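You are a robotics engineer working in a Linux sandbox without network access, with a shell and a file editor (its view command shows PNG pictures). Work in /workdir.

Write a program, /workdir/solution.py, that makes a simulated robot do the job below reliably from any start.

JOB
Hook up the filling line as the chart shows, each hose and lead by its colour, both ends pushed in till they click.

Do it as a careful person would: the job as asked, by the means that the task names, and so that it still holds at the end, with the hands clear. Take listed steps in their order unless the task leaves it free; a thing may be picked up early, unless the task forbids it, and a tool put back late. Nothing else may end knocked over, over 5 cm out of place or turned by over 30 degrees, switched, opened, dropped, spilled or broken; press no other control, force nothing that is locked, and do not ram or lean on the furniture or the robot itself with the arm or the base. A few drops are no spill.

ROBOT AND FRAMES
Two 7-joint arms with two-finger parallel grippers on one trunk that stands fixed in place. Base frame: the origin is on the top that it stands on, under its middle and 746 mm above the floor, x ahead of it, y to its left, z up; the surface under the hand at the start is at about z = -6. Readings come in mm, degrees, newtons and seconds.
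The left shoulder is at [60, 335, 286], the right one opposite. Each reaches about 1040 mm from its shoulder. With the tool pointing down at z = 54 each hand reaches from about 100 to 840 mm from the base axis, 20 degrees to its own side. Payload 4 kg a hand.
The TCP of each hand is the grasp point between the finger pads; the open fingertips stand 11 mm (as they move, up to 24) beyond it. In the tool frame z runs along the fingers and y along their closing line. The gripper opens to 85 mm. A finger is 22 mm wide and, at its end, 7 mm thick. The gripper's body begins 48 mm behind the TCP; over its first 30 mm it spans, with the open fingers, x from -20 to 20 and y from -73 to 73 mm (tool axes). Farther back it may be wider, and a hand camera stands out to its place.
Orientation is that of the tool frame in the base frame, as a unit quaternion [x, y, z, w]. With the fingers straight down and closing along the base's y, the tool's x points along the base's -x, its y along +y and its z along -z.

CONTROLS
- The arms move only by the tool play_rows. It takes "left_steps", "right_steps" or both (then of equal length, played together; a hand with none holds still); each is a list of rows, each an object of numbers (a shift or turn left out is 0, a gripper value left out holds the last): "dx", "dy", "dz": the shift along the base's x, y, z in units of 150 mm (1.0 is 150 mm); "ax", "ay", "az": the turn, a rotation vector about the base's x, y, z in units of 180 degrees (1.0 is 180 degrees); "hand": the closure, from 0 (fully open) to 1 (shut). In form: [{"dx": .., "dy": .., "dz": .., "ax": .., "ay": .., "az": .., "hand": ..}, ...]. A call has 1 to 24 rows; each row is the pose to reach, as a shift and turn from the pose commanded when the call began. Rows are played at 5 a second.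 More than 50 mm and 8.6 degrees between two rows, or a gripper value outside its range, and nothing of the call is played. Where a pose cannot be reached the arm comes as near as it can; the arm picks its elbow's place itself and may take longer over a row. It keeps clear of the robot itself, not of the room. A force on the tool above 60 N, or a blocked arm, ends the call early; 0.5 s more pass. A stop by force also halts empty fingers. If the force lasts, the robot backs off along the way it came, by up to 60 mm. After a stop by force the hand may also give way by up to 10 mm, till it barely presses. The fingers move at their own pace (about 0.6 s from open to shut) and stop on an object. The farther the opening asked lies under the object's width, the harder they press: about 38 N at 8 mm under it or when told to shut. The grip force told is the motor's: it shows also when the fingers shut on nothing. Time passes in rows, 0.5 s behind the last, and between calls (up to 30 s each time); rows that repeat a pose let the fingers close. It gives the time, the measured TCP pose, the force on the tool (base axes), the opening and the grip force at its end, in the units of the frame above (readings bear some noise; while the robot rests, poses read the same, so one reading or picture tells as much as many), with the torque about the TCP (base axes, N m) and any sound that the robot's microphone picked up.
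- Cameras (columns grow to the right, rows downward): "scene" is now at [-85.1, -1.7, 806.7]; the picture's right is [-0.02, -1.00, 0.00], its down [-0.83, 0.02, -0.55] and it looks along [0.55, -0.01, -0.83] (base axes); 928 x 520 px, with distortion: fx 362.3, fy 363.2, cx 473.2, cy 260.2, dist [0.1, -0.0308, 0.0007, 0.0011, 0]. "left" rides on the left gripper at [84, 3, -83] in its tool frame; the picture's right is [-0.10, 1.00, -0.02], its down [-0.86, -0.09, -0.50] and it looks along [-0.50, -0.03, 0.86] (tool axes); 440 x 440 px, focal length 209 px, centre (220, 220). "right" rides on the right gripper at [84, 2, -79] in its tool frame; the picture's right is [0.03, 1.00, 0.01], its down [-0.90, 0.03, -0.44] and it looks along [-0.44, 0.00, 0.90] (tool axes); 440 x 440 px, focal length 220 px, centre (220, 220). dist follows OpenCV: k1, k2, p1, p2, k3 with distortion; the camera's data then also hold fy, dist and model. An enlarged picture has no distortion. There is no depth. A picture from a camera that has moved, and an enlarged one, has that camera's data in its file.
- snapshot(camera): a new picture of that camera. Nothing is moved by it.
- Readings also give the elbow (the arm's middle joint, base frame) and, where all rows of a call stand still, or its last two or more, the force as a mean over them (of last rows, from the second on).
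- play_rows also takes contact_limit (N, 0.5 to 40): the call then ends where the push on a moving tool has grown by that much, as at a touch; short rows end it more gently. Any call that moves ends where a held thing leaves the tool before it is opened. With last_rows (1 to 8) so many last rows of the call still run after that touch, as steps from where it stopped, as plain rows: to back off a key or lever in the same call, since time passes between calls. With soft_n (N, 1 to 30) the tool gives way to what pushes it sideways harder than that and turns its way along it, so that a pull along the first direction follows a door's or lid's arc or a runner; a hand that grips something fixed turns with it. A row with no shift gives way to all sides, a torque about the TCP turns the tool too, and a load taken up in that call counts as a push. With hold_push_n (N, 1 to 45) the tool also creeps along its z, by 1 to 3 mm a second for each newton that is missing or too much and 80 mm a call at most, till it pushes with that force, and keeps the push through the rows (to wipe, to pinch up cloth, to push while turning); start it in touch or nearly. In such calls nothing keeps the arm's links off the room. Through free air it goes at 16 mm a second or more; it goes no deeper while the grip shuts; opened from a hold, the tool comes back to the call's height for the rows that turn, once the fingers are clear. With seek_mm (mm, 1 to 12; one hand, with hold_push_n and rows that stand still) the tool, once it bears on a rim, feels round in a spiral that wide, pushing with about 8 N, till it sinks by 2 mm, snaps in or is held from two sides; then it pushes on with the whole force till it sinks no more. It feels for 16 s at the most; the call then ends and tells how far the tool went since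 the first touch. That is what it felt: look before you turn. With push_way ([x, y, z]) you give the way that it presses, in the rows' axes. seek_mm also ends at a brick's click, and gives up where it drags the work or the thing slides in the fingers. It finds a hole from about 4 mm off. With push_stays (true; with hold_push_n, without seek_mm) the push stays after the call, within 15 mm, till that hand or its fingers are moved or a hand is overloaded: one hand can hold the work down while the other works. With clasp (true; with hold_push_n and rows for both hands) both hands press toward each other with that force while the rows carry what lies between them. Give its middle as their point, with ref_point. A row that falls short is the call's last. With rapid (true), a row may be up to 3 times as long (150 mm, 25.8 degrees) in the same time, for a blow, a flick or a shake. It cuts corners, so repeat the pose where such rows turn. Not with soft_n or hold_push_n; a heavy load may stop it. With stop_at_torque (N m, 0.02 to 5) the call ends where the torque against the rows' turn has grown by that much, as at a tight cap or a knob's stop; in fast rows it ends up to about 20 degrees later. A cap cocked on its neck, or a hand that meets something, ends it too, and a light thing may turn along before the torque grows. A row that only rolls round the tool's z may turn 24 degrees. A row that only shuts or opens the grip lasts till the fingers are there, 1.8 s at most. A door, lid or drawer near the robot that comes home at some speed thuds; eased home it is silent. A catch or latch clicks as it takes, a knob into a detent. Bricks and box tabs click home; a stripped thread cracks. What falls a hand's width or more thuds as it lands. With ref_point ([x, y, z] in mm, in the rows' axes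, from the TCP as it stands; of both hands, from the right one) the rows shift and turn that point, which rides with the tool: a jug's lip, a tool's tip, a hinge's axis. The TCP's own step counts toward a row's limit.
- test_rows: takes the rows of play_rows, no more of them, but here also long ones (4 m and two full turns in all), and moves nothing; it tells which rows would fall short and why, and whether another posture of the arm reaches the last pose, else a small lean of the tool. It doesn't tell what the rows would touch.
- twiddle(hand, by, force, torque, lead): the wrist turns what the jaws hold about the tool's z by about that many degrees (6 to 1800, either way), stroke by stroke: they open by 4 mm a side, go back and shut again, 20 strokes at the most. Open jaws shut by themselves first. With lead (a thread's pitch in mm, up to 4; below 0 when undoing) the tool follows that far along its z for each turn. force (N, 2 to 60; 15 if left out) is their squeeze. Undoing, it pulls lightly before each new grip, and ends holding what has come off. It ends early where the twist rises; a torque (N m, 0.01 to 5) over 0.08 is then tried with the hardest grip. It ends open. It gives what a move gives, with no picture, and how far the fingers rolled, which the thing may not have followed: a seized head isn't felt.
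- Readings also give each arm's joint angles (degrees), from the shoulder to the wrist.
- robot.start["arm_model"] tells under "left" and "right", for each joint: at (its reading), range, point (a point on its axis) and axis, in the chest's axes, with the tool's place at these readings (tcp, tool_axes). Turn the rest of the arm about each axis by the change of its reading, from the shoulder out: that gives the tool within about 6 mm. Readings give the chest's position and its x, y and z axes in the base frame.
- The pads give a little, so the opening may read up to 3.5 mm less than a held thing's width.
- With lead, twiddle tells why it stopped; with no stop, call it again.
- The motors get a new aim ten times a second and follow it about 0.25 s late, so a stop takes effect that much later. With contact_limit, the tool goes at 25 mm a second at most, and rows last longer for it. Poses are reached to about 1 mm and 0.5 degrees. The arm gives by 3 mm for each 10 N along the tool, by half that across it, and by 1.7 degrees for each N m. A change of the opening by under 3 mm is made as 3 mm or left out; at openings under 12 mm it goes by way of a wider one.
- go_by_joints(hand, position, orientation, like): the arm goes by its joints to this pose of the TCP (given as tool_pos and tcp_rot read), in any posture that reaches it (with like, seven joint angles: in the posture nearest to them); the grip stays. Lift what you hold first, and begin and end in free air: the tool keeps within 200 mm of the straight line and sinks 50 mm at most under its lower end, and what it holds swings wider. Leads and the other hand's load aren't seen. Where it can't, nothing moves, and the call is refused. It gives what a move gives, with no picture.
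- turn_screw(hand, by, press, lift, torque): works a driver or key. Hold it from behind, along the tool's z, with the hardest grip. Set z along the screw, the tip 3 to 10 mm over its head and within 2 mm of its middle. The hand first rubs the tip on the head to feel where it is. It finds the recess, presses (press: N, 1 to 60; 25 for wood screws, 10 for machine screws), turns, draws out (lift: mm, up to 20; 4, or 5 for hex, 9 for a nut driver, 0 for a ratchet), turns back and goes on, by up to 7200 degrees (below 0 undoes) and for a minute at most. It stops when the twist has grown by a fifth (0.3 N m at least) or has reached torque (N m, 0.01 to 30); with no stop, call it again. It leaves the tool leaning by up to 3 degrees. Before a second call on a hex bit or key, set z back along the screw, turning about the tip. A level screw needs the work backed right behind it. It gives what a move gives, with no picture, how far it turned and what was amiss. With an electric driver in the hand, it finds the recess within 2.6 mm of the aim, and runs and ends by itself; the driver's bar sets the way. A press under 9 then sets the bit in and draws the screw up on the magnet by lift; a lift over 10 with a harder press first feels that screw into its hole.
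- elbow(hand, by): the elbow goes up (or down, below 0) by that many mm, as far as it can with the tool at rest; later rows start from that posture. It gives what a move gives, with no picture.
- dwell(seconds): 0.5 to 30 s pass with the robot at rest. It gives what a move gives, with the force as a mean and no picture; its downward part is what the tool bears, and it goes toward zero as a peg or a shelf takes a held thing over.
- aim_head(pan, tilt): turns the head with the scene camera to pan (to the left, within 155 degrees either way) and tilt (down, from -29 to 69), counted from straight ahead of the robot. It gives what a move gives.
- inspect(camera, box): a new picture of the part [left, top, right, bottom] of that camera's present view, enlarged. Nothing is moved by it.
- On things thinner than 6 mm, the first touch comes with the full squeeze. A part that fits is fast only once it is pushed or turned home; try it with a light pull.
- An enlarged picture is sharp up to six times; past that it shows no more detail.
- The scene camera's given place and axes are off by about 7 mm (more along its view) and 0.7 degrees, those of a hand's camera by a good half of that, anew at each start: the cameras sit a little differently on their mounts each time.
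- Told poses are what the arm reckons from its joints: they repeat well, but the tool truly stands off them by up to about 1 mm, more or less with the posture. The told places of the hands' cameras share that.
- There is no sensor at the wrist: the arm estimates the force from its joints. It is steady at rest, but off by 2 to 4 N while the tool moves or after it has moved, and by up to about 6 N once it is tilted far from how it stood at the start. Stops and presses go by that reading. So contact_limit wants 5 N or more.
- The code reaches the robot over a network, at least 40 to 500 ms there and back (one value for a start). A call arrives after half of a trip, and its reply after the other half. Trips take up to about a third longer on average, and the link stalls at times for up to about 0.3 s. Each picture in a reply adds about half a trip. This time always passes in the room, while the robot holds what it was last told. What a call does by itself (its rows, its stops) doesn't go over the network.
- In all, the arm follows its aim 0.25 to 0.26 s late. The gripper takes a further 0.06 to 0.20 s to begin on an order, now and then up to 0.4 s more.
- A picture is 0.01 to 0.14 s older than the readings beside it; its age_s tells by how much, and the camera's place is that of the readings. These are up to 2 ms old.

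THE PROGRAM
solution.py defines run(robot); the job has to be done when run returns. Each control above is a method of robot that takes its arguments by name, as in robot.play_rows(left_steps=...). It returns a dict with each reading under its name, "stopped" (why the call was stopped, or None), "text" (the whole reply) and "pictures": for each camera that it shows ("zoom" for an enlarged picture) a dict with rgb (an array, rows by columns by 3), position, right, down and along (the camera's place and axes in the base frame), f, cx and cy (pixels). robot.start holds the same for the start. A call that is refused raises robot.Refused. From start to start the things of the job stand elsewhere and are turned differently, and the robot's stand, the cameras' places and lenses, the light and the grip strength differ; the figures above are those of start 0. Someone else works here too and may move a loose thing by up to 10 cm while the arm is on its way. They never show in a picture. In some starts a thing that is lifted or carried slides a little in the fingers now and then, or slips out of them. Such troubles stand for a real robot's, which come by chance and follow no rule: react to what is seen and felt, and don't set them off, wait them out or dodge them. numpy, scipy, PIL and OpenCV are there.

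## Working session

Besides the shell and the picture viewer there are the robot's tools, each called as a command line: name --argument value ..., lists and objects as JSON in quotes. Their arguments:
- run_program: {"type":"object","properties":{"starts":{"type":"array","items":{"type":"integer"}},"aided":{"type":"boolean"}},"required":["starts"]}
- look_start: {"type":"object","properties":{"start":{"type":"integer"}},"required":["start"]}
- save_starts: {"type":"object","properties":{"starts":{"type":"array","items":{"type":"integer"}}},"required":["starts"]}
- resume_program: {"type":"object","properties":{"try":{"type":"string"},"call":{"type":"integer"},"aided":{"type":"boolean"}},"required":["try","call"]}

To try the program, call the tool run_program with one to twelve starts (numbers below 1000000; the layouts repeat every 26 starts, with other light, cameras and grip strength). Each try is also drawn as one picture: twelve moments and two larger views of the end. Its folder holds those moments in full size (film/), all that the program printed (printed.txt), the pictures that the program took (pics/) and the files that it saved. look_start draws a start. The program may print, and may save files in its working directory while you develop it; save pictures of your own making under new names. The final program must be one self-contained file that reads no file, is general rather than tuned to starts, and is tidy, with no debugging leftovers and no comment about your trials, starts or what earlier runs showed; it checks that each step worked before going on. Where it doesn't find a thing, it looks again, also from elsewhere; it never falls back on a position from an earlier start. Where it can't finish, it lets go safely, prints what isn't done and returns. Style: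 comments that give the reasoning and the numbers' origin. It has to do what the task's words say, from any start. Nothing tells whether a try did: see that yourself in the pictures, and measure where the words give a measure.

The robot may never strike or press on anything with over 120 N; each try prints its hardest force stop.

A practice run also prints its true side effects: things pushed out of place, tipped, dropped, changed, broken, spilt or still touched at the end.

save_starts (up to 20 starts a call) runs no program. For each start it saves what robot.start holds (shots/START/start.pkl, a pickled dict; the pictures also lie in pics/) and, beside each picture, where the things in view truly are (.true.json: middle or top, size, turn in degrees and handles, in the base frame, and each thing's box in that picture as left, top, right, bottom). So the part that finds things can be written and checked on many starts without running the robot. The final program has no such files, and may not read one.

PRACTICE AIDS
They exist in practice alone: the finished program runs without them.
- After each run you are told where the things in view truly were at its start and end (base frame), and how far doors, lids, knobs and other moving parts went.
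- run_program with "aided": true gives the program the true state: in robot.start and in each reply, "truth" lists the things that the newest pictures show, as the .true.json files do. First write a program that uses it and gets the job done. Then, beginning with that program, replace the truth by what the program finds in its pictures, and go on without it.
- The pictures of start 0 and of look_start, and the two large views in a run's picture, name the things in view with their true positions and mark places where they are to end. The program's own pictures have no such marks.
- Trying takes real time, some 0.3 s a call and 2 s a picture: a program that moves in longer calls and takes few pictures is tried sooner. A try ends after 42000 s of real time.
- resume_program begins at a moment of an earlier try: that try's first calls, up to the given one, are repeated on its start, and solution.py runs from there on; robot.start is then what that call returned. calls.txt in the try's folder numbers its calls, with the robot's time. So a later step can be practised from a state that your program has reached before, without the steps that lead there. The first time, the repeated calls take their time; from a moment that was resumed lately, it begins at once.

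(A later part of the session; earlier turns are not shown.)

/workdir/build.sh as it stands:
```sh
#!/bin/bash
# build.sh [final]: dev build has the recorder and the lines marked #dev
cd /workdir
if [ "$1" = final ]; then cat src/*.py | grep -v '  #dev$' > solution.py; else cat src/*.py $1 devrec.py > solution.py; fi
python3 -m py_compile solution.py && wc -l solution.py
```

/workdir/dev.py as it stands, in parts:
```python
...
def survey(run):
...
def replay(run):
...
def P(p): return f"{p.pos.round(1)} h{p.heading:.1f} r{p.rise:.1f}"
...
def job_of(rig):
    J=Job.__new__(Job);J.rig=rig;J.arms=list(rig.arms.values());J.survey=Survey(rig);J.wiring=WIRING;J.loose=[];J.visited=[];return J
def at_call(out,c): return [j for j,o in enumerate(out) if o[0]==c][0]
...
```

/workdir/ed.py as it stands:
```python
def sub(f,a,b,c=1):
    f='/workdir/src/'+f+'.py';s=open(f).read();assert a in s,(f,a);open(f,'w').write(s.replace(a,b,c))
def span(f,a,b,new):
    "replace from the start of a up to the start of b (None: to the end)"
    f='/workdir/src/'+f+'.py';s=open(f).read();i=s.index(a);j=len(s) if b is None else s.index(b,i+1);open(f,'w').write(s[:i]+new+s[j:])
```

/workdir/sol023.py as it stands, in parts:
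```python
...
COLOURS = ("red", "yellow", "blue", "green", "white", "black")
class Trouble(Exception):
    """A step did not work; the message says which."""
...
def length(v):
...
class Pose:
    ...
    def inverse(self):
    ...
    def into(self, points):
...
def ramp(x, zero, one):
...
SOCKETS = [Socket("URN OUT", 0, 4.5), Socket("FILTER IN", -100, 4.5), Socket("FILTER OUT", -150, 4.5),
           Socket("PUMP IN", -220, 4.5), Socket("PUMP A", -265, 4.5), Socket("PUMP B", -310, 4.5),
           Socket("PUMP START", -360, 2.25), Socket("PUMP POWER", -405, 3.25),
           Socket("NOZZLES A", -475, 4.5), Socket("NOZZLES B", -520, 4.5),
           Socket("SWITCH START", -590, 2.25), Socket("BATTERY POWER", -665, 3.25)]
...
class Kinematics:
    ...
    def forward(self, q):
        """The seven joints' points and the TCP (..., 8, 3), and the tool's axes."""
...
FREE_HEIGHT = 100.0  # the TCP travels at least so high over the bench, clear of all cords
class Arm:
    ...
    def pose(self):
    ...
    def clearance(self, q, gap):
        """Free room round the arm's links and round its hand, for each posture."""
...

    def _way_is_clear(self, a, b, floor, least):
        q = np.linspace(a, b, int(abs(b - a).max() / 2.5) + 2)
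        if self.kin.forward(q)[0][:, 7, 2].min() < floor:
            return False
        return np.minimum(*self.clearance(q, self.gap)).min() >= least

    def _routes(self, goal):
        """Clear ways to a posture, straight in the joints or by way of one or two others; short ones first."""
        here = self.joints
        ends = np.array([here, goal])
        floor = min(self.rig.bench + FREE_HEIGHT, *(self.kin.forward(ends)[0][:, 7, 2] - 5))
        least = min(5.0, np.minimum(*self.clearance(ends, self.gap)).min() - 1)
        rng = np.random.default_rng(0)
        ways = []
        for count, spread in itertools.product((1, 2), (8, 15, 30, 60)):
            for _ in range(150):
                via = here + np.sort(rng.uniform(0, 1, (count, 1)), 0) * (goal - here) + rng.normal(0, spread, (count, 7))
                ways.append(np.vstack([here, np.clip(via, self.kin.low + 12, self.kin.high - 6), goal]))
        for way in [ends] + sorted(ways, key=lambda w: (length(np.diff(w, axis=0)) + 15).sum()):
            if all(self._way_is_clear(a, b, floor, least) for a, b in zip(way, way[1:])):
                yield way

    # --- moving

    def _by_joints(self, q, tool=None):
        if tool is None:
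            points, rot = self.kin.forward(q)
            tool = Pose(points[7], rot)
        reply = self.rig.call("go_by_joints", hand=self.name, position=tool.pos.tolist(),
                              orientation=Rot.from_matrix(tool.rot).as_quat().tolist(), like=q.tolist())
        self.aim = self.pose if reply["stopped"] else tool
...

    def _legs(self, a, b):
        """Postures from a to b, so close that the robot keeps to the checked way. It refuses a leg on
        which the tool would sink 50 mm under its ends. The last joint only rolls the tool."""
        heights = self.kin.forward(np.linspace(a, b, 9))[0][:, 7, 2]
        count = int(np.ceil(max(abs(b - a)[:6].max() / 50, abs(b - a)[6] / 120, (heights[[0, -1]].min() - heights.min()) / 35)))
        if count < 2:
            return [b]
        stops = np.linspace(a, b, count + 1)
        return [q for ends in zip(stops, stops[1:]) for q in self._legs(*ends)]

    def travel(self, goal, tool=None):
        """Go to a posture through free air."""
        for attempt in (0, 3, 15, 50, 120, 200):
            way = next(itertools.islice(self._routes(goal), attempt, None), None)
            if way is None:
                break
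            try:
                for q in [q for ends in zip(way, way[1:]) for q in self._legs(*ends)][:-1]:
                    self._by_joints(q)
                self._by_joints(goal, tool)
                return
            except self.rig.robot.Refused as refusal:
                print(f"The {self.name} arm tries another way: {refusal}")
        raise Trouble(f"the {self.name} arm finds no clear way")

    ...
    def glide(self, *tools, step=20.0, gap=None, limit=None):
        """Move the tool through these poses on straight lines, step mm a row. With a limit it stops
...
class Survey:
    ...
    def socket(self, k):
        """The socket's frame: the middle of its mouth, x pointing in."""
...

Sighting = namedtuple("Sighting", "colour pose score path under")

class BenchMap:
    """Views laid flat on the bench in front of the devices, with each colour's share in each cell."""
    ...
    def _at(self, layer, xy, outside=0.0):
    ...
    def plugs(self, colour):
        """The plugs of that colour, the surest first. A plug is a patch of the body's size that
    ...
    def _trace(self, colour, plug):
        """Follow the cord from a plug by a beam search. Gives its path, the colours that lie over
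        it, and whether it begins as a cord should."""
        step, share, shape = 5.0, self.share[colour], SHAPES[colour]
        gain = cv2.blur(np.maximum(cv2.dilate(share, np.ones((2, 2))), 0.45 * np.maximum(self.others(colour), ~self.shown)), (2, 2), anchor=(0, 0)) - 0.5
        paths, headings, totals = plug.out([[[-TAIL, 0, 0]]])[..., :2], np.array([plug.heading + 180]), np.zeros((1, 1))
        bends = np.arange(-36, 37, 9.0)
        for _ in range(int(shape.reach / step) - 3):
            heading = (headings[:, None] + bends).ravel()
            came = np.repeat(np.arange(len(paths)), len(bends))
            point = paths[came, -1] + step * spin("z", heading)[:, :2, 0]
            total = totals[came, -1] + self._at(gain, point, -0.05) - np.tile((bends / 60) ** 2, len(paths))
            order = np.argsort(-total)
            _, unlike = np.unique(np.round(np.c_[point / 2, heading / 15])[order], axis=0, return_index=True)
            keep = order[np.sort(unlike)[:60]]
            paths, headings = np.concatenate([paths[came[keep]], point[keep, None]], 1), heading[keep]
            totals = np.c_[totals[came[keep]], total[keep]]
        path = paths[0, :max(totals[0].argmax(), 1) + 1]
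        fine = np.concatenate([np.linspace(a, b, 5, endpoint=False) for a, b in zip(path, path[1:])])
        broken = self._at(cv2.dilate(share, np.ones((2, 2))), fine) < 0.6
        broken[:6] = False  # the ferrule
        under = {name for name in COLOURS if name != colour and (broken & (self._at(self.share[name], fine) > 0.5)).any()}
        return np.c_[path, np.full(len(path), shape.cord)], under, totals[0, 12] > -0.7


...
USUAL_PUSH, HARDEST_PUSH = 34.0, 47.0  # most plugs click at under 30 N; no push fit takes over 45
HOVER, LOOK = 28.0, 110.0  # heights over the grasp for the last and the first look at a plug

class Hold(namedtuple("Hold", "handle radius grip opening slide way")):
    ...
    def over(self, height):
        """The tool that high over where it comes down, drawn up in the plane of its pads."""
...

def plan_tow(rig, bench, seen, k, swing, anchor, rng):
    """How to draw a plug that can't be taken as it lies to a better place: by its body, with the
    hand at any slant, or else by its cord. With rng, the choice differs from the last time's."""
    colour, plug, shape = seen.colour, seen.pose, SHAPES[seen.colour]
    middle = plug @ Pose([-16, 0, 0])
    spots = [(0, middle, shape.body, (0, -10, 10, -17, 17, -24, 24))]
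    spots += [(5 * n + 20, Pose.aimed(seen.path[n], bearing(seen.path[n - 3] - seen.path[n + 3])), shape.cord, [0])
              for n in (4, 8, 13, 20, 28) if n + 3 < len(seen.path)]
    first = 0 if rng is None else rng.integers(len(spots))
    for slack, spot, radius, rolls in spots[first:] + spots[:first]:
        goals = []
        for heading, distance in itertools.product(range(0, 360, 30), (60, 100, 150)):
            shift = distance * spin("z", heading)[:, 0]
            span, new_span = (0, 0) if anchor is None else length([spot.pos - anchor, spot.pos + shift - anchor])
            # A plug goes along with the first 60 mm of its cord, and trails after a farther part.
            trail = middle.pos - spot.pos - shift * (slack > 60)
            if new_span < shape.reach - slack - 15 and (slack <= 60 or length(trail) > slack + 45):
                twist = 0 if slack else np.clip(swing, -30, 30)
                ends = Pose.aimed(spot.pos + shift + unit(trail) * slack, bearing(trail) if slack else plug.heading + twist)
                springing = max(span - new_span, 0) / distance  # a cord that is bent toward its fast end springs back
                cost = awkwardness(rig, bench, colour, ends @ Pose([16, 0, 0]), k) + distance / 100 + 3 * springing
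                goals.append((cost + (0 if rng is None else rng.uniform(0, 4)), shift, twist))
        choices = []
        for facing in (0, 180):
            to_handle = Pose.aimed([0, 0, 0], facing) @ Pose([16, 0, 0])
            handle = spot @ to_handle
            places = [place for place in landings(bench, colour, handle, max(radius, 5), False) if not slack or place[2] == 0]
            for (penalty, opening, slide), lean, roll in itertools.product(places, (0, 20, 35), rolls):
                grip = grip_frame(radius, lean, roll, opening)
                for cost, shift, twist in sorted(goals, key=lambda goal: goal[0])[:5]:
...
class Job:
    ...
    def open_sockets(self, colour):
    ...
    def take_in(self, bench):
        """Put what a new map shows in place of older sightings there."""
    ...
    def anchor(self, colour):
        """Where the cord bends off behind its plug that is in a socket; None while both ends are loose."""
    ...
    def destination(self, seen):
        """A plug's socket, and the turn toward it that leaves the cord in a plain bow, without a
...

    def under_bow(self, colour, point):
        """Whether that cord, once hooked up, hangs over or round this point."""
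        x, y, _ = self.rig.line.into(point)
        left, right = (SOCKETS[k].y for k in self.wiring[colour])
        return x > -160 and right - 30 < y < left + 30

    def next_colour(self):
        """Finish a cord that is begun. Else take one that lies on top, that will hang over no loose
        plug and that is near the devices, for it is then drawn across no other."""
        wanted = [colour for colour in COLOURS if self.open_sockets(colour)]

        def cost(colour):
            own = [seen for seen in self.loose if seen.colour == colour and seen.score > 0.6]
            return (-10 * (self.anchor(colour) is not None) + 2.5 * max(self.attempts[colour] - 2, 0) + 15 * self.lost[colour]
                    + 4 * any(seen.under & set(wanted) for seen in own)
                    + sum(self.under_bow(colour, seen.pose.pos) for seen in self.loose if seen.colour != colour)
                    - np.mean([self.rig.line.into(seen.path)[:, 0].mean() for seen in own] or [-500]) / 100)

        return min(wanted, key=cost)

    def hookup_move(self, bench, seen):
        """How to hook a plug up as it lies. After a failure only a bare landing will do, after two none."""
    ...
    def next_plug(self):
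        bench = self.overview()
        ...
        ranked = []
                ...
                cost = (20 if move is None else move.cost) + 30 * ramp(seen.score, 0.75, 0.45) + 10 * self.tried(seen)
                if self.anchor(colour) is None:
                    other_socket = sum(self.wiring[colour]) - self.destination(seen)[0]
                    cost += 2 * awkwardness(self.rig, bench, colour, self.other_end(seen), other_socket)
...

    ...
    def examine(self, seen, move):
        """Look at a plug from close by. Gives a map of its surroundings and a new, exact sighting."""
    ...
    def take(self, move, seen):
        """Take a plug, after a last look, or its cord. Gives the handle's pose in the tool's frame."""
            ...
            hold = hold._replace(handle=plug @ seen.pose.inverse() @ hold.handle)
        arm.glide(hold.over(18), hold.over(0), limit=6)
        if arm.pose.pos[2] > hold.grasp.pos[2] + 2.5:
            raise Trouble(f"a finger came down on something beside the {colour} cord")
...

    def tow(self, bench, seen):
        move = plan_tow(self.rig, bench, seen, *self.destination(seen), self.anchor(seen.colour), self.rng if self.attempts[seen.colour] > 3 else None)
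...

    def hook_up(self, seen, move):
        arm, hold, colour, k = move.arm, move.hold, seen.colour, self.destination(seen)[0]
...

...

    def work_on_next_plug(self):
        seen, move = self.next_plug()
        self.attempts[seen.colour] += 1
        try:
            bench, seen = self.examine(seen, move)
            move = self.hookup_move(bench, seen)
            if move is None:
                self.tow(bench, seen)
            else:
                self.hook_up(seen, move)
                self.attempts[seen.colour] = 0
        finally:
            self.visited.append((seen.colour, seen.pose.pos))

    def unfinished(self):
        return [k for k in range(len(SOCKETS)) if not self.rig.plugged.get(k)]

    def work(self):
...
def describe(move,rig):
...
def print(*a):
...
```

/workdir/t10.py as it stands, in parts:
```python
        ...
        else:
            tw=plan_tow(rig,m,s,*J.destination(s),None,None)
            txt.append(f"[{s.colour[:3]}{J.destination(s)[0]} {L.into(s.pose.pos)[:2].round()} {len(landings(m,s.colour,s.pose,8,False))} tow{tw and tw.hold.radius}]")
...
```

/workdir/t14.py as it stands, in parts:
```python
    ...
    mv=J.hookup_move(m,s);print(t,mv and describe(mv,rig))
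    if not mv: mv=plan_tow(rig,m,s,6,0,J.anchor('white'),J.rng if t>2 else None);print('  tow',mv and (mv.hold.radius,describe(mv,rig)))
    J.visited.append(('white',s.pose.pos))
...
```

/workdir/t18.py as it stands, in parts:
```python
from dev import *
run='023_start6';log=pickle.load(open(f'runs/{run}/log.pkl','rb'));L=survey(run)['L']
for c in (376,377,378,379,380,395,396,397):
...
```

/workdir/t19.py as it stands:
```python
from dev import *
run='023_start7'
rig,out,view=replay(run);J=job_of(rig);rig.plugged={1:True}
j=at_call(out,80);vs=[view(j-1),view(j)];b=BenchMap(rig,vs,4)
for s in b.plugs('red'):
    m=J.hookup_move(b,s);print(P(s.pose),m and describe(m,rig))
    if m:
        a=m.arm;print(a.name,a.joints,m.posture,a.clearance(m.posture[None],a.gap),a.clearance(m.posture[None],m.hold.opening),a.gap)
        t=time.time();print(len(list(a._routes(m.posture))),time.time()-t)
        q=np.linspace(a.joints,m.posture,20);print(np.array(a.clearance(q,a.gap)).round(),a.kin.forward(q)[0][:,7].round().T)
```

```bash
cd /workdir && python3 - <<'E'
from ed import *
span('d_kin','    def _legs','        if count < 2:','''    def _legs(self, a, b):
        """Postures from a to b, so close that the robot keeps to the checked way (the last joint only
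        rolls the tool). It refuses a leg on which the tool, or the wrist behind a level hand, sinks by 50 mm."""
        points, rot = self.kin.forward(np.linspace(a, b, 9))
        wrist, tool = points[:, 5, 2], points[:, 7, 2]
        sinks = max(min(tool[0], tool[-1]) - tool.min(), (wrist[0] - wrist[-1] - max(tool[0] - tool[-1], 0)) * (rot[-1, 2, 2] > -0.3))
        count = int(np.ceil(max(abs(b - a)[:6].max() / 50, abs(b - a)[6] / 120, sinks / 40)))
''')
sub('d_kin','''                ways.append(np.vstack([here,''','''                via[:, 1] *= min(rng.uniform(0.4, 1.6), 1)  # there is more room with the shoulder raised
                ways.append(np.vstack([here,''')
sub('k_job','''        arm.glide(hold.over(18), hold.over(0), limit=6)
''','''        if not arm.glide(hold.over(18), hold.over(0), limit=6):
            arm.glide(hold.over(0), limit=8)  # so light a touch may be only the reading's error
''')
# trapped plugs
sub('i_move','''def plan_tow(rig, bench, seen, k, swing, anchor, rng):
    """How to draw a plug that can't be taken as it lies to a better place: by its body, with the
    hand at any slant, or else by its cord. With rng, the choice differs from the last time's."""''','''def plan_tow(rig, bench, seen, k, swing, anchor, trapped, rng):
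    """How to draw a plug that can't be taken as it lies to a better place: by its body, with the
    hand at any slant, or else by its cord. One that is trapped in another cord's bow is drawn out
    backward by its cord. With rng, the choice differs from the last time's."""''')
sub('i_move','''    first = 0 if rng is None else rng.integers(len(spots))''','''    if trapped:
        spots = [spot for spot in spots if spot[0] > seen.clear_from + 35]
    first = 0 if rng is None or not spots else rng.integers(len(spots))''')
sub('i_move','for n in (4, 8, 13, 20, 28) if','for n in (4, 8, 13, 20, 28, 36) if')
sub('i_move','''                goals.append((cost + (0 if rng''','''                cost += 10 * trapped * ramp(-rig.line.into(ends.pos)[0], BOW + 20, 60)
                goals.append((cost + (0 if rng''')
sub('i_move','HOVER, LOOK =','BOW = 160.0  # a hooked-up cord hangs out at most so far before the devices\nHOVER, LOOK =')
sub('g_cords','''Sighting = namedtuple("Sighting", "colour pose score path under")''','''# path: its cord in steps of 5 mm; under: for each colour that lies over it, how far along it first does
Sighting = namedtuple("Sighting", "colour pose score path under")''')
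sub('g_cords','''        under = {name for name in COLOURS if name != colour and (broken & (self._at(self.share[name], fine) > 0.5)).any()}
''','''        covered = {name: broken & (self._at(self.share[name], fine) > 0.5) for name in COLOURS if name != colour}
        under = {name: int(places.argmax()) for name, places in covered.items() if places.any()}
''')
sub('i_move','''    if trapped:
        spots = [spot for spot in spots if spot[0] > seen.clear_from + 35]
''','''    spots = [spot for spot in spots if all(spot[0] > seen.under[other] + 40 for other in traps)]
''')
sub('i_move','anchor, trapped, rng','anchor, traps, rng')
sub('i_move','''One that is trapped in another cord's bow is drawn out
    backward by its cord.''','''From under the bows of other cords (traps) it is drawn
    out backward by its cord.''')
sub('i_move','10 * trapped * ramp','10 * len(traps) * ramp')
span('k_job','    def under_bow','    def next_colour','''    def in_bow(self, colour, point):
        """Whether that cord, once hooked up, hangs over or round this point."""
        x, y, _ = self.rig.line.into(point)
        left, right = (SOCKETS[k].y for k in self.wiring[colour])
        return x > -BOW and right - 30 < y < left + 30

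    def fences_in(self, colour, seen):
        """Whether that cord's bow parts a plug from its socket, so that the two cords would link."""
        return self.in_bow(colour, seen.pose.pos) and not self.in_bow(colour, self.survey.socket(self.destination(seen)[0]).pos)

    def traps(self, seen):
        """The hooked-up cords from under which a plug should be drawn first. That is tried twice."""
        return [colour for colour in seen.under if self.attempts[seen.colour] < 2
                and not self.open_sockets(colour) and self.fences_in(colour, seen)]

''')
sub('k_job','4 * any(seen.under & set(wanted) for seen in own)','4 * any(other in wanted for seen in own for other in seen.under)')
sub('k_job','''sum(self.under_bow(colour, seen.pose.pos) for seen in self.loose if seen.colour != colour)''','''sum(self.in_bow(colour, seen.pose.pos) + 2 * self.fences_in(colour, seen) for seen in self.loose if seen.colour != colour)''')
sub('k_job','''                if self.anchor(colour) is None:
                    other_socket''','''                cost -= 30 * bool(self.traps(seen))
                if self.anchor(colour) is None:
                    other_socket''')
span('k_job','    def tow(self','    def hook_up','''    def tow_move(self, bench, seen, traps):
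        rng = self.rng if self.attempts[seen.colour] > 2 else None
        return plan_tow(self.rig, bench, seen, *self.destination(seen), self.anchor(seen.colour), traps, rng)

    def tow(self, seen, move):
        if move is None:
            raise Trouble(f"no hand can get at the {seen.colour} plug")
        print("  TOW", move.arm.name, "r", move.hold.radius, describe(move, self.rig), self.traps(seen))  #dev
        self.take(move, seen)
        move.arm.glide(*move.hold.tools, limit=10)

''')
span('k_job','    def work_on_next_plug','    def unfinished','''    def work_on_next_plug(self):
        seen, move = self.next_plug()
        try:
            bench, seen = self.examine(seen, move)
            freeing = self.traps(seen) and self.tow_move(bench, seen, self.traps(seen))
            hookup = not freeing and self.hookup_move(bench, seen)
            if hookup:
                self.hook_up(seen, hookup)
            else:
                self.tow(seen, freeing or self.tow_move(bench, seen, []))
        finally:
            self.attempts[seen.colour] += 1
            self.visited.append((seen.colour, seen.pose.pos))
        if hookup:
            self.attempts[seen.colour] = 0

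''')
E
python3 t19.py | head -3; cat > t20.py <<'E'
from dev import *
run='023_start6'
rig,out,view=replay(run);J=job_of(rig);J.attempts={c:0 for c in COLOURS};print(out[-1][0])
for call,pl,n in ((331,(0,1,2,3,4,8,6,10),2),(364,(0,1,2,3,4,8,6,10,7),2),(369,(0,1,2,3,4,8,6,10,7),1)):
    rig.plugged={k:True for k in pl}
    j=at_call(out,call);b=BenchMap(rig,[view(j-1),view(j)][-n:],4)
    J.take_in(b);print(J.next_colour())
    for s in b.plugs('black'):
        m=J.traps(s) and J.tow_move(b,s,J.traps(s))
        print(call,P(rig.line.inverse()@s.pose),s.under,len(s.path),J.traps(s),m and describe(m,rig))
E
python3 t20.py
```

```text
[225.5 319.2   6.5] h108.1 r0.0 at [-174.   60.    8.] h108 lean 10 roll 0 endroll 0 open 22 slide 62 cost 15.1 to [-70.  -0.]
right [ -1.3 -23.9  -0.4  71.9  -0.5 103.2  88.4] [ 81.46  57.71  18.49  46.61 157.21 -70.02  42.18] (array([0.95]), array([30.58])) (array([0.95]), array([30.58])) 25.5
1 3.650439500808716
638Traceback (most recent call last):
  File "/workdir/t20.py", line 7, in <module>
    J.take_in(b);print(J.next_colour())
                       ~~~~~~~~~~~~~^^
  File "/workdir/src/k_job.py", line 165, in next_colour
    return min(wanted, key=cost)
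  File "/workdir/src/k_job.py", line 160, in cost
    return (-10 * (self.anchor(colour) is not None) + 2.5 * max(self.attempts[colour] - 2, 0) + 15 * self.lost[colour]
                                                                                                     ^^^^^^^^^
AttributeError: 'Job' object has no attribute 'lost'. Did you mean: 'loose'?
```

```bash
cd /workdir && python3 - <<'E'
from ed import *
span('d_kin','    def _way_is_clear','    # --- moving','''    def _route(self, goal, attempt):
        """A short, clear way to a posture, straight in the joints or by way of one or two others;
        None if none is found. Each attempt gives another."""
        here = self.joints
        ends = np.array([here, goal])
        floor = min(self.rig.bench + FREE_HEIGHT, *(self.kin.forward(ends)[0][:, 7, 2] - 5))
        least = min(5.0, np.minimum(*self.clearance(ends, self.gap)).min() - 1)

        def clear(a, b):
            q = np.linspace(a, b, int(abs(b - a).max() / 2.5) + 2)
            return self.kin.forward(q)[0][:, 7, 2].min() >= floor and np.minimum(*self.clearance(q, self.gap)).min() >= least

        if attempt == 0 and clear(here, goal):
            return [here, goal]
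        rng = np.random.default_rng(attempt)
        vias = here + rng.uniform(0, 1, (300, 1)) * (goal - here) + rng.uniform(5, 50, (300, 1)) * rng.normal(size=(300, 7))
        vias[::2, 1] *= rng.uniform(0.4, 1, 150)  # there is more room with the shoulder raised
        vias = np.clip(vias, self.kin.low + 12, self.kin.high - 6)
        firsts, lasts = vias[[clear(here, via) for via in vias]], vias[[clear(via, goal) for via in vias]]
        between = length(firsts[:, None] - lasts)
        total = length(firsts - here)[:, None] + between + 15 * (between > 0) + length(goal - lasts)
        for i, j in zip(*np.unravel_index(np.argsort(total, axis=None)[:600], total.shape)):
            if clear(firsts[i], lasts[j]):
                return [here, firsts[i], lasts[j], goal] if between[i, j] else [here, firsts[i], goal]
        return None

''')
span('d_kin','        for attempt in (0, 3','            try:','''        for attempt in range(6):
            way = self._route(goal, attempt)
            if way is None:
                continue
''')
E
sed -i 's/print(len(list(a._routes(m.posture))),/print([np.shape(a._route(m.posture,i)) for i in range(3)],/' t19.py; python3 t19.py | head -3; sed -i 's/J.visited=\[\];return J/J.visited=[];J.lost={c:0 for c in COLOURS};J.attempts=dict(J.lost);return J/' dev.py; python3 t20.py; python3 -c "
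import numpy as np
t=np.zeros((0,5));print(list(zip(*np.unravel_index(np.argsort(t,axis=None)[:600],t.shape))))"
```

```text
[225.5 319.2   6.5] h108.1 r0.0 at [-174.   60.    8.] h108 lean 10 roll 0 endroll 0 open 22 slide 62 cost 15.1 to [-70.  -0.]
right [ -1.3 -23.9  -0.4  71.9  -0.5 103.2  88.4] [ 81.46  57.71  18.49  46.61 157.21 -70.02  42.18] (array([0.95]), array([30.58])) (array([0.95]), array([30.58])) 25.5
[(4, 7), (4, 7), (4, 7)] 4.260509014129639
638
black
331 [ -78.3 -176.5    7. ] h36.0 r0.0 {} 66 [] []
331 [ -82.9 -560.7    7. ] h-66.0 r0.0 {'white': 19} 66 ['white'] at [-119. -484.    2.] h-69 lean 20 roll 0 endroll 0 open 22 slide 0 cost 4.9 to [-247. -406.]
black
364 [ -62.1 -548.     7. ] h-12.0 r0.0 {'white': 17} 66 ['white'] at [-121. -539.    2.] h-20 lean 0 roll 0 endroll 0 open 22 slide 0 cost 8.1 to [-173. -625.]
black
369 [ -73.1 -537.8    7. ] h-6.0 r0.0 {'white': 14} 66 ['white'] at [-163. -519.    2.] h159 lean 20 roll 0 endroll 0 open 22 slide 0 cost 4.6 to [-263. -518.]
[]
```

```bash
cd /workdir && sed -i "s/J.anchor('white'),J.rng/J.anchor('white'),[],J.rng/" t14.py && sed -i 's/,None,None)/,None,[],None)/' t10.py && python3 t14.py | tail -4 && ./build.sh
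```

```text
  tow (7, 'at [-131. -303.    7.] h90 lean 0 roll 0 endroll 0 open 20 slide 14 cost 5.9 to [-191. -305.]')
4 at [-131. -303.    7.] h90 lean 10 roll 0 endroll 0 open 20 slide 14 cost 5.3 to [-120. -360.]
5 at [-131. -303.    7.] h90 lean 10 roll 0 endroll 0 open 20 slide 14 cost 5.3 to [-120. -360.]
11 1
1901 solution.py
```

run_program --starts '[6,12,15,16,18,19,20,21,23,25]'

```text
start 6: the program ran to its end; ended at 927 s after 573 calls; force stops 0; side effects: none; picture: runs/024_start6/film.png
truly, at the start (base frame, mm): red hose middle [445.0, 45.0, 5.0]; red coupler middle [457.0, 164.0, 8.0], turned -3.0 degrees; red coupler middle [416.0, -71.0, 8.0], turned 161.0 degrees; yellow hose middle [239.0, 90.0, 5.0]; yellow coupler middle [295.0, 190.0, 8.0], turned 155.0 degrees; yellow coupler middle [175.0, -5.0, 8.0], turned 144.0 degrees; blue hose middle [335.0, 121.0, 4.0]; blue coupler middle [348.0, 299.0, 8.0], turned 179.0 degrees; blue coupler middle [302.0, -55.0, 8.0], turned -19.0 degrees; green hose middle [276.0, -435.0, 4.0]; green coupler middle [245.0, -260.0, 8.0], turned -158.0 degrees; green coupler middle [248.0, -607.0, 8.0], turned -21.0 degrees; white lead middle [441.0, -439.0, 3.0]; white plug middle [435.0, -257.0, 7.0], turned -161.0 degrees; white plug middle [338.0, -593.0, 7.0], turned -56.0 degrees; black lead middle [335.0, -202.0, 3.0]
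truly, at the end (base frame, mm): red hose middle [414.0, 90.0, 42.0]; red coupler middle [477.0, 148.0, 46.0], turned -89.0 degrees; red coupler middle [479.0, 48.0, 46.0], turned -106.0 degrees; yellow hose middle [416.0, -31.0, 40.0]; yellow coupler middle [480.0, -2.0, 46.0], turned 80.0 degrees; yellow coupler middle [481.0, -72.0, 46.0], turned 178.0 degrees; blue hose middle [403.0, -230.0, 31.0]; blue coupler middle [482.0, -117.0, 46.0], turned 88.0 degrees; blue coupler middle [485.0, -327.0, 46.0], turned 91.0 degrees; green hose middle [402.0, -265.0, 34.0]; green coupler middle [482.0, -162.0, 46.0], turned -88.0 degrees; green coupler middle [486.0, -372.0, 46.0], turned 98.0 degrees; white lead middle [413.0, -348.0, 25.0]; white plug middle [484.0, -212.0, 46.0], turned -88.0 degrees; white plug middle [488.0, -442.0, 46.0], turned 91.0 degrees; black lead middle [395.0, -383.0, 33.0]
Trying again, since a finger came down on something beside the blue cord.
Trying again, since a finger came down on something beside the white cord.
Trying again, since a finger came down on something beside the white cord.
All twelve ends are home as the chart shows.

start 12: the program ran to its end; ended at 1047 s after 661 calls; force stops 0; side effects: none; picture: runs/024_start12/film.png
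truly, at the start (base frame, mm): red hose middle [382.0, 65.0, -2.0]; red coupler middle [322.0, 167.0, 1.0], turned -149.0 degrees; red coupler middle [418.0, -49.0, 1.0], turned 11.0 degrees; yellow hose middle [347.0, 104.0, 2.0]; yellow coupler middle [356.0, 218.0, 1.0], turned 178.0 degrees; yellow coupler middle [351.0, -11.0, 1.0], turned 1.0 degrees; blue hose middle [178.0, -39.0, -3.0]; blue coupler middle [215.0, 138.0, 1.0], turned -1.0 degrees; blue coupler middle [136.0, -214.0, 1.0], turned 145.0 degrees; green hose middle [303.0, -540.0, -3.0]; green coupler middle [357.0, -369.0, 1.0], turned 172.0 degrees; green coupler middle [215.0, -695.0, 1.0], turned -32.0 degrees; white lead middle [391.0, -229.0, -4.0]; white plug middle [268.0, -93.0, 0.0], turned -107.0 degrees; white plug middle [429.0, -409.0, 0.0], turned -16.0 degrees; black lead middle [276.0, -298.0, -4.0]
truly, at the end (base frame, mm): red hose middle [415.0, 69.0, 34.0]; red coupler middle [480.0, 124.0, 39.0], turned 83.0 degrees; red coupler middle [478.0, 24.0, 39.0], turned -85.0 degrees; yellow hose middle [413.0, -56.0, 36.0]; yellow coupler middle [478.0, -26.0, 39.0], turned 89.0 degrees; yellow coupler middle [476.0, -97.0, 39.0], turned 91.0 degrees; blue hose middle [393.0, -250.0, 24.0]; blue coupler middle [476.0, -141.0, 39.0], turned 88.0 degrees; blue coupler middle [472.0, -351.0, 39.0], turned 84.0 degrees; green hose middle [394.0, -285.0, 20.0]; green coupler middle [475.0, -186.0, 39.0], turned 65.0 degrees; green coupler middle [472.0, -396.0, 38.0], turned -141.0 degrees; white lead middle [389.0, -339.0, 22.0]; white plug middle [475.0, -237.0, 39.0], turned 89.0 degrees; white plug middle [472.0, -466.0, 39.0], turned 89.0 degrees; black lead middle [385.0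, -408.0, 23.0]
Trying again, since the black plug is not where it was seen.
Trying again, since a black plug is not to be found.
Trying again, since a finger came down on something beside the white cord.
Trying again, since the fingers did not close on the white cord alone.
All twelve ends are home as the chart shows.

start 15: the program ran to its end; ended at 858 s after 616 calls; force stops 0; side effects: none; picture: runs/024_start15/film.png
truly, at the start (base frame, mm): red hose middle [466.0, 159.0, 0.0]; red coupler middle [464.0, 279.0, 3.0], turned 4.0 degrees; red coupler middle [454.0, 40.0, 3.0], turned 168.0 degrees; yellow hose middle [418.0, 206.0, 0.0]; yellow coupler middle [424.0, 319.0, 3.0], turned 173.0 degrees; yellow coupler middle [420.0, 91.0, 3.0], turned 1.0 degrees; blue hose middle [269.0, 187.0, -1.0]; blue coupler middle [304.0, 364.0, 3.0], turned -13.0 degrees; blue coupler middle [232.0, 11.0, 3.0], turned -5.0 degrees; green hose middle [193.0, -269.0, -1.0]; green coupler middle [193.0, -92.0, 3.0], turned -171.0 degrees; white lead middle [268.0, -120.0, -2.0]; white plug middle [346.0, 58.0, 2.0], turned 154.0 degrees; white plug middle [239.0, -308.0, 2.0], turned 4.0 degrees; black lead middle [285.0, -221.0, -3.0]; black plug middle [346.0, -23.0, 2.0], turned 166.0 degrees
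truly, at the end (base frame, mm): red hose middle [444.0, 198.0, 35.0]; red coupler middle [512.0, 248.0, 41.0], turned -93.0 degrees; red coupler middle [503.0, 148.0, 41.0], turned -95.0 degrees; yellow hose middle [432.0, 76.0, 36.0]; yellow coupler middle [499.0, 99.0, 41.0], turned 80.0 degrees; yellow coupler middle [492.0, 29.0, 41.0], turned -94.0 degrees; blue hose middle [397.0, -119.0, 28.0]; blue coupler middle [488.0, -16.0, 41.0], turned -92.0 degrees; blue coupler middle [469.0, -225.0, 41.0], turned -133.0 degrees; green hose middle [393.0, -153.0, 32.0]; green coupler middle [484.0, -61.0, 41.0], turned 84.0 degrees; green coupler middle [465.0, -270.0, 41.0], turned 84.0 degrees; white lead middle [383.0, -223.0, 22.0]; white plug middle [480.0, -111.0, 41.0], turned -94.0 degrees; white plug middle [459.0, -340.0, 41.0], turned -100.0 degrees; black lead middle [377.0, -272.0, 16.0]
Not done: PUMP B, NOZZLES B.

start 16: the program ran to its end; ended at 853 s after 483 calls; force stops 0; side effects: none; picture: runs/024_start16/film.png
truly, at the start (base frame, mm): red hose middle [450.0, 179.0, 4.0]; red coupler middle [452.0, 299.0, 7.0], turned 180.0 degrees; red coupler middle [458.0, 60.0, 7.0], turned 3.0 degrees; yellow hose middle [431.0, 274.0, 4.0]; yellow coupler middle [484.0, 375.0, 6.0], turned 152.0 degrees; yellow coupler middle [383.0, 170.0, 7.0], turned -31.0 degrees; blue hose middle [248.0, 189.0, 3.0]; blue coupler middle [214.0, 365.0, 7.0], turned 15.0 degrees; blue coupler middle [260.0, 9.0, 7.0], turned -1.0 degrees; green hose middle [191.0, -229.0, 3.0]; green coupler middle [132.0, -61.0, 7.0], turned -149.0 degrees; green coupler middle [198.0, -405.0, 7.0], turned -6.0 degrees; white lead middle [427.0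, -295.0, 2.0]; white plug middle [387.0, -130.0, 5.0], turned 42.0 degrees; white plug middle [374.0, -473.0, 6.0], turned -179.0 degrees; black lead middle [307.0, -274.0, 2.0]
truly, at the end (base frame, mm): red hose middle [416.0, 172.0, 40.0]; red coupler middle [483.0, 225.0, 44.0], turned 86.0 degrees; red coupler middle [478.0, 125.0, 45.0], turned 72.0 degrees; yellow hose middle [410.0, 51.0, 39.0]; yellow coupler middle [475.0, 75.0, 45.0], turned -92.0 degrees; yellow coupler middle [472.0, 5.0, 44.0], turned -97.0 degrees; blue hose middle [382.0, -146.0, 32.0]; blue coupler middle [470.0, -40.0, 45.0], turned -92.0 degrees; blue coupler middle [459.0, -250.0, 44.0], turned 113.0 degrees; green hose middle [380.0, -181.0, 35.0]; green coupler middle [467.0, -85.0, 45.0], turned -95.0 degrees; green coupler middle [457.0, -295.0, 44.0], turned 88.0 degrees; white lead middle [373.0, -245.0, 21.0]; white plug middle [466.0, -135.0, 44.0], turned -92.0 degrees; white plug middle [453.0, -365.0, 44.0], turned -97.0 degrees; black lead middle [368.0, -299.0, 23.0]
All twelve ends are home as the chart shows.

start 18: the program ran to its end; ended at 782 s after 504 calls; force stops 0; side effects: none; picture: runs/024_start18/film.png
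truly, at the start (base frame, mm): red hose middle [369.0, -42.0, 4.0]; red coupler middle [386.0, 77.0, 7.0], turned -12.0 degrees; red coupler middle [356.0, -162.0, 7.0], turned 172.0 degrees; yellow hose middle [273.0, 123.0, 4.0]; yellow coupler middle [280.0, 237.0, 7.0], turned 173.0 degrees; yellow coupler middle [273.0, 8.0, 7.0], turned 0.0 degrees; blue hose middle [82.0, -63.0, 3.0]; blue coupler middle [73.0, 109.0, 7.0], turned -16.0 degrees; blue coupler middle [181.0, -196.0, 7.0], turned -126.0 degrees; green hose middle [164.0, -352.0, 3.0]; green coupler middle [221.0, -186.0, 7.0], turned -27.0 degrees; white lead middle [347.0, -283.0, 2.0]; white plug middle [321.0, -94.0, 6.0], turned -158.0 degrees; white plug middle [416.0, -450.0, 6.0], turned 45.0 degrees; black lead middle [367.0, -458.0, 2.0]; black plug middle [274.0, -279.0, 6.0], turned -152.0 degrees
truly, at the end (base frame, mm): red hose middle [362.0, 103.0, 42.0]; red coupler middle [420.0, 166.0, 45.0], turned -81.0 degrees; red coupler middle [430.0, 66.0, 46.0], turned -69.0 degrees; yellow hose middle [375.0, -19.0, 40.0]; yellow coupler middle [436.0, 17.0, 45.0], turned 89.0 degrees; yellow coupler middle [443.0, -53.0, 45.0], turned 61.0 degrees; blue hose middle [378.0, -216.0, 35.0]; blue coupler middle [448.0, -98.0, 45.0], turned 98.0 degrees; blue coupler middle [470.0, -307.0, 45.0], turned 98.0 degrees; green hose middle [382.0, -251.0, 32.0]; green coupler middle [453.0, -143.0, 45.0], turned -80.0 degrees; green coupler middle [475.0, -351.0, 45.0], turned 97.0 degrees; white lead middle [387.0, -322.0, 23.0]; white plug middle [459.0, -192.0, 45.0], turned -84.0 degrees; white plug middle [483.0, -421.0, 45.0], turned -86.0 degrees; black lead middle [388.0, -371.0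, 22.0]
All twelve ends are home as the chart shows.

start 19: the program ran to its end; ended at 824 s after 552 calls; force stops 0; side effects: none; picture: runs/024_start19/film.png
truly, at the start (base frame, mm): red hose middle [412.0, 128.0, 4.0]; red coupler middle [374.0, 241.0, 7.0], turned -160.0 degrees; red coupler middle [446.0, 13.0, 7.0], turned 13.0 degrees; yellow hose middle [270.0, 146.0, 4.0]; yellow coupler middle [278.0, 260.0, 7.0], turned -3.0 degrees; yellow coupler middle [262.0, 31.0, 7.0], turned 164.0 degrees; blue hose middle [202.0, -62.0, 3.0]; blue coupler middle [161.0, 106.0, 7.0], turned -155.0 degrees; blue coupler middle [168.0, -234.0, 7.0], turned -26.0 degrees; green hose middle [287.0, -420.0, 3.0]; green coupler middle [332.0, -247.0, 7.0], turned -18.0 degrees; green coupler middle [265.0, -598.0, 7.0], turned 177.0 degrees; white lead middle [413.0, -347.0, 2.0]; white plug middle [426.0, -159.0, 6.0], turned -161.0 degrees; white plug middle [442.0, -524.0, 6.0], turned 32.0 degrees; black lead middle [261.0, -265.0, 2.0]
truly, at the end (base frame, mm): red hose middle [389.0, 123.0, 39.0]; red coupler middle [447.0, 185.0, 45.0], turned 92.0 degrees; red coupler middle [457.0, 86.0, 45.0], turned -84.0 degrees; yellow hose middle [401.0, 1.0, 40.0]; yellow coupler middle [462.0, 36.0, 45.0], turned -85.0 degrees; yellow coupler middle [469.0, -34.0, 45.0], turned 150.0 degrees; blue hose middle [404.0, -197.0, 38.0]; blue coupler middle [474.0, -78.0, 45.0], turned 100.0 degrees; blue coupler middle [495.0, -287.0, 45.0], turned 93.0 degrees; green hose middle [409.0, -230.0, 31.0]; green coupler middle [479.0, -123.0, 45.0], turned -46.0 degrees; green coupler middle [501.0, -332.0, 45.0], turned -85.0 degrees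; white lead middle [412.0, -297.0, 23.0]; white plug middle [485.0, -173.0, 45.0], turned 95.0 degrees; white plug middle [509.0, -401.0, 45.0], turned -104.0 degrees; black lead middle [415.0, -361.0, 30.0]
Trying again, since the green plug has turned too far in the fingers.
All twelve ends are home as the chart shows.

start 20: the program ran to its end; ended at 953 s after 527 calls; force stops 0; side effects: none; picture: runs/024_start20/film.png
truly, at the start (base frame, mm): red hose middle [344.0, 88.0, -4.0]; red coupler middle [377.0, 203.0, -1.0], turned 164.0 degrees; red coupler middle [316.0, -27.0, -1.0], turned -14.0 degrees; yellow hose middle [244.0, 212.0, -4.0]; yellow coupler middle [299.0, 312.0, -1.0], turned -33.0 degrees; yellow coupler middle [202.0, 105.0, -1.0], turned 162.0 degrees; blue hose middle [98.0, 23.0, -5.0]; blue coupler middle [147.0, 197.0, -1.0], turned -17.0 degrees; blue coupler middle [44.0, -149.0, -1.0], turned 159.0 degrees; green hose middle [189.0, -375.0, -5.0]; green coupler middle [149.0, -203.0, -1.0], turned -152.0 degrees; white lead middle [330.0, -185.0, -6.0]; white plug middle [231.0, -24.0, -2.0], turned 33.0 degrees; white plug middle [356.0, -373.0, -2.0], turned -11.0 degrees; black lead middle [256.0, -200.0, -6.0]; black plug middle [197.0, 1.0, -2.0], turned 16.0 degrees
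truly, at the end (base frame, mm): red hose middle [339.0, 153.0, 32.0]; red coupler middle [405.0, 207.0, 37.0], turned 87.0 degrees; red coupler middle [400.0, 107.0, 37.0], turned 85.0 degrees; yellow hose middle [332.0, 31.0, 32.0]; yellow coupler middle [398.0, 57.0, 37.0], turned -91.0 degrees; yellow coupler middle [395.0, -13.0, 37.0], turned -134.0 degrees; blue hose middle [305.0, -164.0, 27.0]; blue coupler middle [393.0, -58.0, 37.0], turned 34.0 degrees; blue coupler middle [383.0, -268.0, 37.0], turned -89.0 degrees; green hose middle [305.0, -199.0, 24.0]; green coupler middle [391.0, -103.0, 37.0], turned 86.0 degrees; green coupler middle [381.0, -313.0, 37.0], turned -87.0 degrees; white lead middle [297.0, -270.0, 18.0]; white plug middle [390.0, -153.0, 37.0], turned -91.0 degrees; white plug middle [379.0, -383.0, 37.0], turned -98.0 degrees; black lead middle [292.0, -320.0, 15.0]
All twelve ends are home as the chart shows.

start 21: the program ran to its end; ended at 764 s after 497 calls; force stops 0; side effects: none; picture: runs/024_start21/film.png
truly, at the start (base frame, mm): red hose middle [444.0, 109.0, 3.0]; red coupler middle [434.0, 228.0, 6.0], turned -175.0 degrees; red coupler middle [459.0, -8.0, 6.0], turned 3.0 degrees; yellow hose middle [256.0, 228.0, 3.0]; yellow coupler middle [206.0, 331.0, 6.0], turned 30.0 degrees; yellow coupler middle [287.0, 119.0, 6.0], turned -168.0 degrees; blue hose middle [329.0, 230.0, 2.0]; blue coupler middle [258.0, 395.0, 6.0], turned -157.0 degrees; blue coupler middle [398.0, 65.0, 6.0], turned 18.0 degrees; green hose middle [140.0, -248.0, 2.0]; green coupler middle [169.0, -89.0, 6.0], turned -35.0 degrees; green coupler middle [218.0, -400.0, 6.0], turned -132.0 degrees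; white lead middle [425.0, -303.0, 4.0]; white plug middle [392.0, -119.0, 5.0], turned -7.0 degrees; white plug middle [466.0, -488.0, 5.0], turned -166.0 degrees; black lead middle [403.0, -252.0, 1.0]
truly, at the end (base frame, mm): red hose middle [403.0, 174.0, 39.0]; red coupler middle [460.0, 238.0, 44.0], turned 98.0 degrees; red coupler middle [469.0, 138.0, 44.0], turned 96.0 degrees; yellow hose middle [413.0, 55.0, 39.0]; yellow coupler middle [474.0, 89.0, 44.0], turned -83.0 degrees; yellow coupler middle [481.0, 19.0, 44.0], turned -85.0 degrees; blue hose middle [416.0, -146.0, 31.0]; blue coupler middle [485.0, -26.0, 44.0], turned 100.0 degrees; blue coupler middle [505.0, -235.0, 44.0], turned 97.0 degrees; green hose middle [417.0, -179.0, 35.0]; green coupler middle [489.0, -71.0, 44.0], turned -83.0 degrees; green coupler middle [509.0, -280.0, 44.0], turned 89.0 degrees; white lead middle [422.0, -240.0, 24.0]; white plug middle [495.0, -120.0, 44.0], turned -85.0 degrees; white plug middle [517.0, -349.0, 44.0], turned -86.0 degrees; black lead middle [425.0, -292.0, 23.0]
All twelve ends are home as the chart shows.

start 23: the program ran to its end; ended at 890 s after 551 calls; force stops 0; side effects: none; picture: runs/024_start23/film.png
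truly, at the start (base frame, mm): red hose middle [284.0, 209.0, -5.0]; red coupler middle [246.0, 322.0, -2.0], turned 12.0 degrees; red coupler middle [348.0, 110.0, -2.0], turned 35.0 degrees; yellow hose middle [382.0, 175.0, -5.0]; yellow coupler middle [363.0, 288.0, -2.0], turned 11.0 degrees; yellow coupler middle [401.0, 61.0, -2.0], turned -175.0 degrees; blue hose middle [216.0, 189.0, -5.0]; blue coupler middle [181.0, 358.0, -2.0], turned -155.0 degrees; blue coupler middle [171.0, 20.0, -2.0], turned -33.0 degrees; green hose middle [273.0, -390.0, -5.0]; green coupler middle [219.0, -219.0, -2.0], turned -153.0 degrees; green coupler middle [276.0, -565.0, -2.0], turned -8.0 degrees; white lead middle [407.0, -367.0, -7.0]; white plug middle [402.0, -172.0, -3.0], turned 175.0 degrees; white plug middle [423.0, -559.0, -3.0], turned -14.0 degrees; black lead middle [198.0, -250.0, -7.0]
truly, at the end (base frame, mm): red hose middle [374.0, 187.0, 33.0]; red coupler middle [438.0, 243.0, 37.0], turned -103.0 degrees; red coupler middle [437.0, 143.0, 36.0], turned 68.0 degrees; yellow hose middle [372.0, 66.0, 31.0]; yellow coupler middle [436.0, 93.0, 36.0], turned -93.0 degrees; yellow coupler middle [435.0, 23.0, 36.0], turned 90.0 degrees; blue hose middle [350.0, -132.0, 26.0]; blue coupler middle [434.0, -22.0, 36.0], turned -95.0 degrees; blue coupler middle [431.0, -232.0, 36.0], turned 94.0 degrees; green hose middle [351.0, -166.0, 21.0]; green coupler middle [433.0, -67.0, 36.0], turned 67.0 degrees; green coupler middle [430.0, -277.0, 36.0], turned -94.0 degrees; white lead middle [347.0, -237.0, 15.0]; white plug middle [434.0, -117.0, 36.0], turned 89.0 degrees; white plug middle [430.0, -347.0, 36.0], turned 90.0 degrees; black lead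 middle [341.0, -288.0, 17.0]
Trying again, since a finger came down on something beside the green cord.
All twelve ends are home as the chart shows.

start 25: the program ran to its end; ended at 1046 s after 549 calls; force stops 0; side effects: none; picture: runs/024_start25/film.png
truly, at the start (base frame, mm): red hose middle [356.0, 97.0, -2.0]; red coupler middle [365.0, 217.0, 2.0], turned 171.0 degrees; red coupler middle [356.0, -23.0, 2.0], turned -179.0 degrees; yellow hose middle [300.0, 201.0, -2.0]; yellow coupler middle [333.0, 310.0, 2.0], turned 160.0 degrees; yellow coupler middle [275.0, 89.0, 2.0], turned -11.0 degrees; blue hose middle [190.0, 87.0, -2.0]; blue coupler middle [221.0, 262.0, 2.0], turned 175.0 degrees; blue coupler middle [142.0, -86.0, 2.0], turned -17.0 degrees; green hose middle [296.0, -403.0, -1.0]; green coupler middle [210.0, -244.0, 2.0], turned 32.0 degrees; green coupler middle [373.0, -565.0, 2.0], turned -154.0 degrees; white lead middle [418.0, -318.0, -4.0]; white plug middle [407.0, -129.0, 0.0], turned -161.0 degrees; white plug middle [381.0, -508.0, 0.0], turned -11.0 degrees; black lead middle [308.0, -355.0, -4.0]
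truly, at the end (base frame, mm): red hose middle [392.0, 155.0, 34.0]; red coupler middle [456.0, 210.0, 39.0], turned 66.0 degrees; red coupler middle [455.0, 110.0, 40.0], turned -90.0 degrees; yellow hose middle [390.0, 32.0, 35.0]; yellow coupler middle [454.0, 60.0, 39.0], turned -94.0 degrees; yellow coupler middle [454.0, -10.0, 39.0], turned -98.0 degrees; blue hose middle [370.0, -165.0, 30.0]; blue coupler middle [453.0, -55.0, 40.0], turned -95.0 degrees; blue coupler middle [451.0, -265.0, 39.0], turned 119.0 degrees; green hose middle [370.0, -200.0, 26.0]; green coupler middle [453.0, -100.0, 39.0], turned -89.0 degrees; green coupler middle [450.0, -310.0, 39.0], turned -105.0 degrees; white lead middle [368.0, -270.0, 15.0]; white plug middle [452.0, -150.0, 39.0], turned -76.0 degrees; white plug middle [450.0, -380.0, 39.0], turned 90.0 degrees; black lead middle [365.0, -328.0, 15.0]
Trying again, since a finger came down on something beside the white cord.
Trying again, since a finger came down on something beside the white cord.
All twelve ends are home as the chart shows.
```

```bash
cd /workdir && cp solution.py sol024.py && rm -rf src023 && cp -r src src024; grep -A16 "HOOK.*PUMP B" runs/024_start15/log.txt | cut -c1-230; grep -A15 "HOOK.*NOZZLES B" runs/024_start15/log.txt | grep -E "push|standout" | cut -c1-230; echo; grep -h -B1 JUDGE runs/024_start15/log.txt | tail -24 | awk '{printf "%s ",$2 $3}' ; echo; grep -c REFUSED runs/024*/log.txt | cut -d: -f2 | tr '\n' ' '
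```

```text
  HOOK left PUMP B swing -104 at [-302. -358.    8.] h104 lean 10 roll 0 endroll 0 open 28 slide 0 cost 2.9 to [-120. -310.]
  lying green [191. -82.   2.] h98.6 r-0.2 -1.1 1.0
  took left gap 16.3 grip 43.5 off [ 0.37  0.11 -0.36]
  held [-0.5  0.7 -0.5] h0.2 r0.5 1.0
  hole None
  push cap 35 [-0.3 -0.5] -15.3:0 -13.0:4 -12.7:8 -11.9:9 -9.2:8 -8.8:12 -8.2:15 -7.8:18 -7.2:21 -3.1:20! [ 1.5 -1.7]
  standout [-3.6  1.  -0.4] h-0.2 r-0.7 0.93
  JUDGE PUMP B False
  AGAIN left PUMP B at [ -29. -310.   46.] h-0 lean 10 roll 0 endroll 0 open 26 slide 0 cost 2.7 to [ -19. -310.]
  standout [-4.4  0.9 -0.3] h-0.1 r-0.3 0.93
  push cap 42 [-0.4 -0.3] -4.5:0 -4.5:4 -4.5:9 -4.5:13 -4.6:17 -4.5:21 -4.5:25 -4.5:29 -4.4:33 -4.4:38 0.2:39 0.4:44 0.4:44+5 [0.8 5. ]
  standout [-3.9  0.9 -0.4] h-0.1 r-0.8 0.93
  JUDGE PUMP B False
  AGAIN left PUMP B at [ -29. -310.   46.] h-0 lean 10 roll 0 endroll 0 open 26 slide 0 cost 2.5 to [ -19. -310.]
  standout [-4.2  0.6 -0.4] h-0.0 r-0.7 0.95
  push cap 43 [0. 0.] -4.8:0 -4.9:5 -4.8:9 -4.8:14 -4.9:17 -5.0:23 -4.9:27 -4.9:30 -4.9:35 -4.8:38 -4.7:38+5 -4.4:39+10 [0.8 0.2]
  standout [-4.1  0.9 -0.3] h0.0 r-0.6 0.92
  push cap 36 [-0.3  0.1] -15.1:0 -13.4:1 -12.4:6 -11.8:9 -11.5:12 -8.4:12 -8.0:16 -7.5:18 -7.0:22 -7.1:23 -6.0:26 -2.1:24! [0.6 1.5]
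  standout [-3.5  0.5 -0.4] h0.1 r-0.4 0.98
  standout [-4.7  1.1 -0.3] h-0.2 r-0.0 0.94
  push cap 49 [ 0.6 -0.5] -6.5:0 -6.2:4 -6.2:7 -6.1:11 -5.7:15 -5.7:18 -5.8:20 -5.7:24 -5.7:28 -5.6:30 -5.6:30+5 -5.7:31+10 -5.6:31+15 -5.6:31+20 [ 0.6 -0.2]
  standout [-3.9  1.  -0.4] h-0.2 r-0.8 1.0
  standout [-4.   0.9 -0.4] h-0.2 r-0.8 1.0
  push cap 49 [0.5 0.4] -4.8:0 -4.9:4 -4.9:8 -5.0:12 -4.9:15 -4.9:18 -5.0:21 -4.9:25 -4.9:27 -4.8:31 -4.7:33+5 -4.5:32+10 -4.0:30+15 -3.5:30+20 [1.  0.2]

[-2.30.5 URNOUT [-2.0.4 FILTERIN [-1.80.4 FILTEROUT [-1.90.5 PUMPIN [-1.60.3 PUMPA [-1.5-0. PUMPB [-1.50. PUMPSTART [-1.40. PUMPPOWER [-1.1-0. NOZZLESA [-1.70.9 NOZZLESB [-0.73.2 SWITCHSTART [0.40.4 BATTERYPOWER 
0 0 0 0 0 0 0 0 0 0 
```

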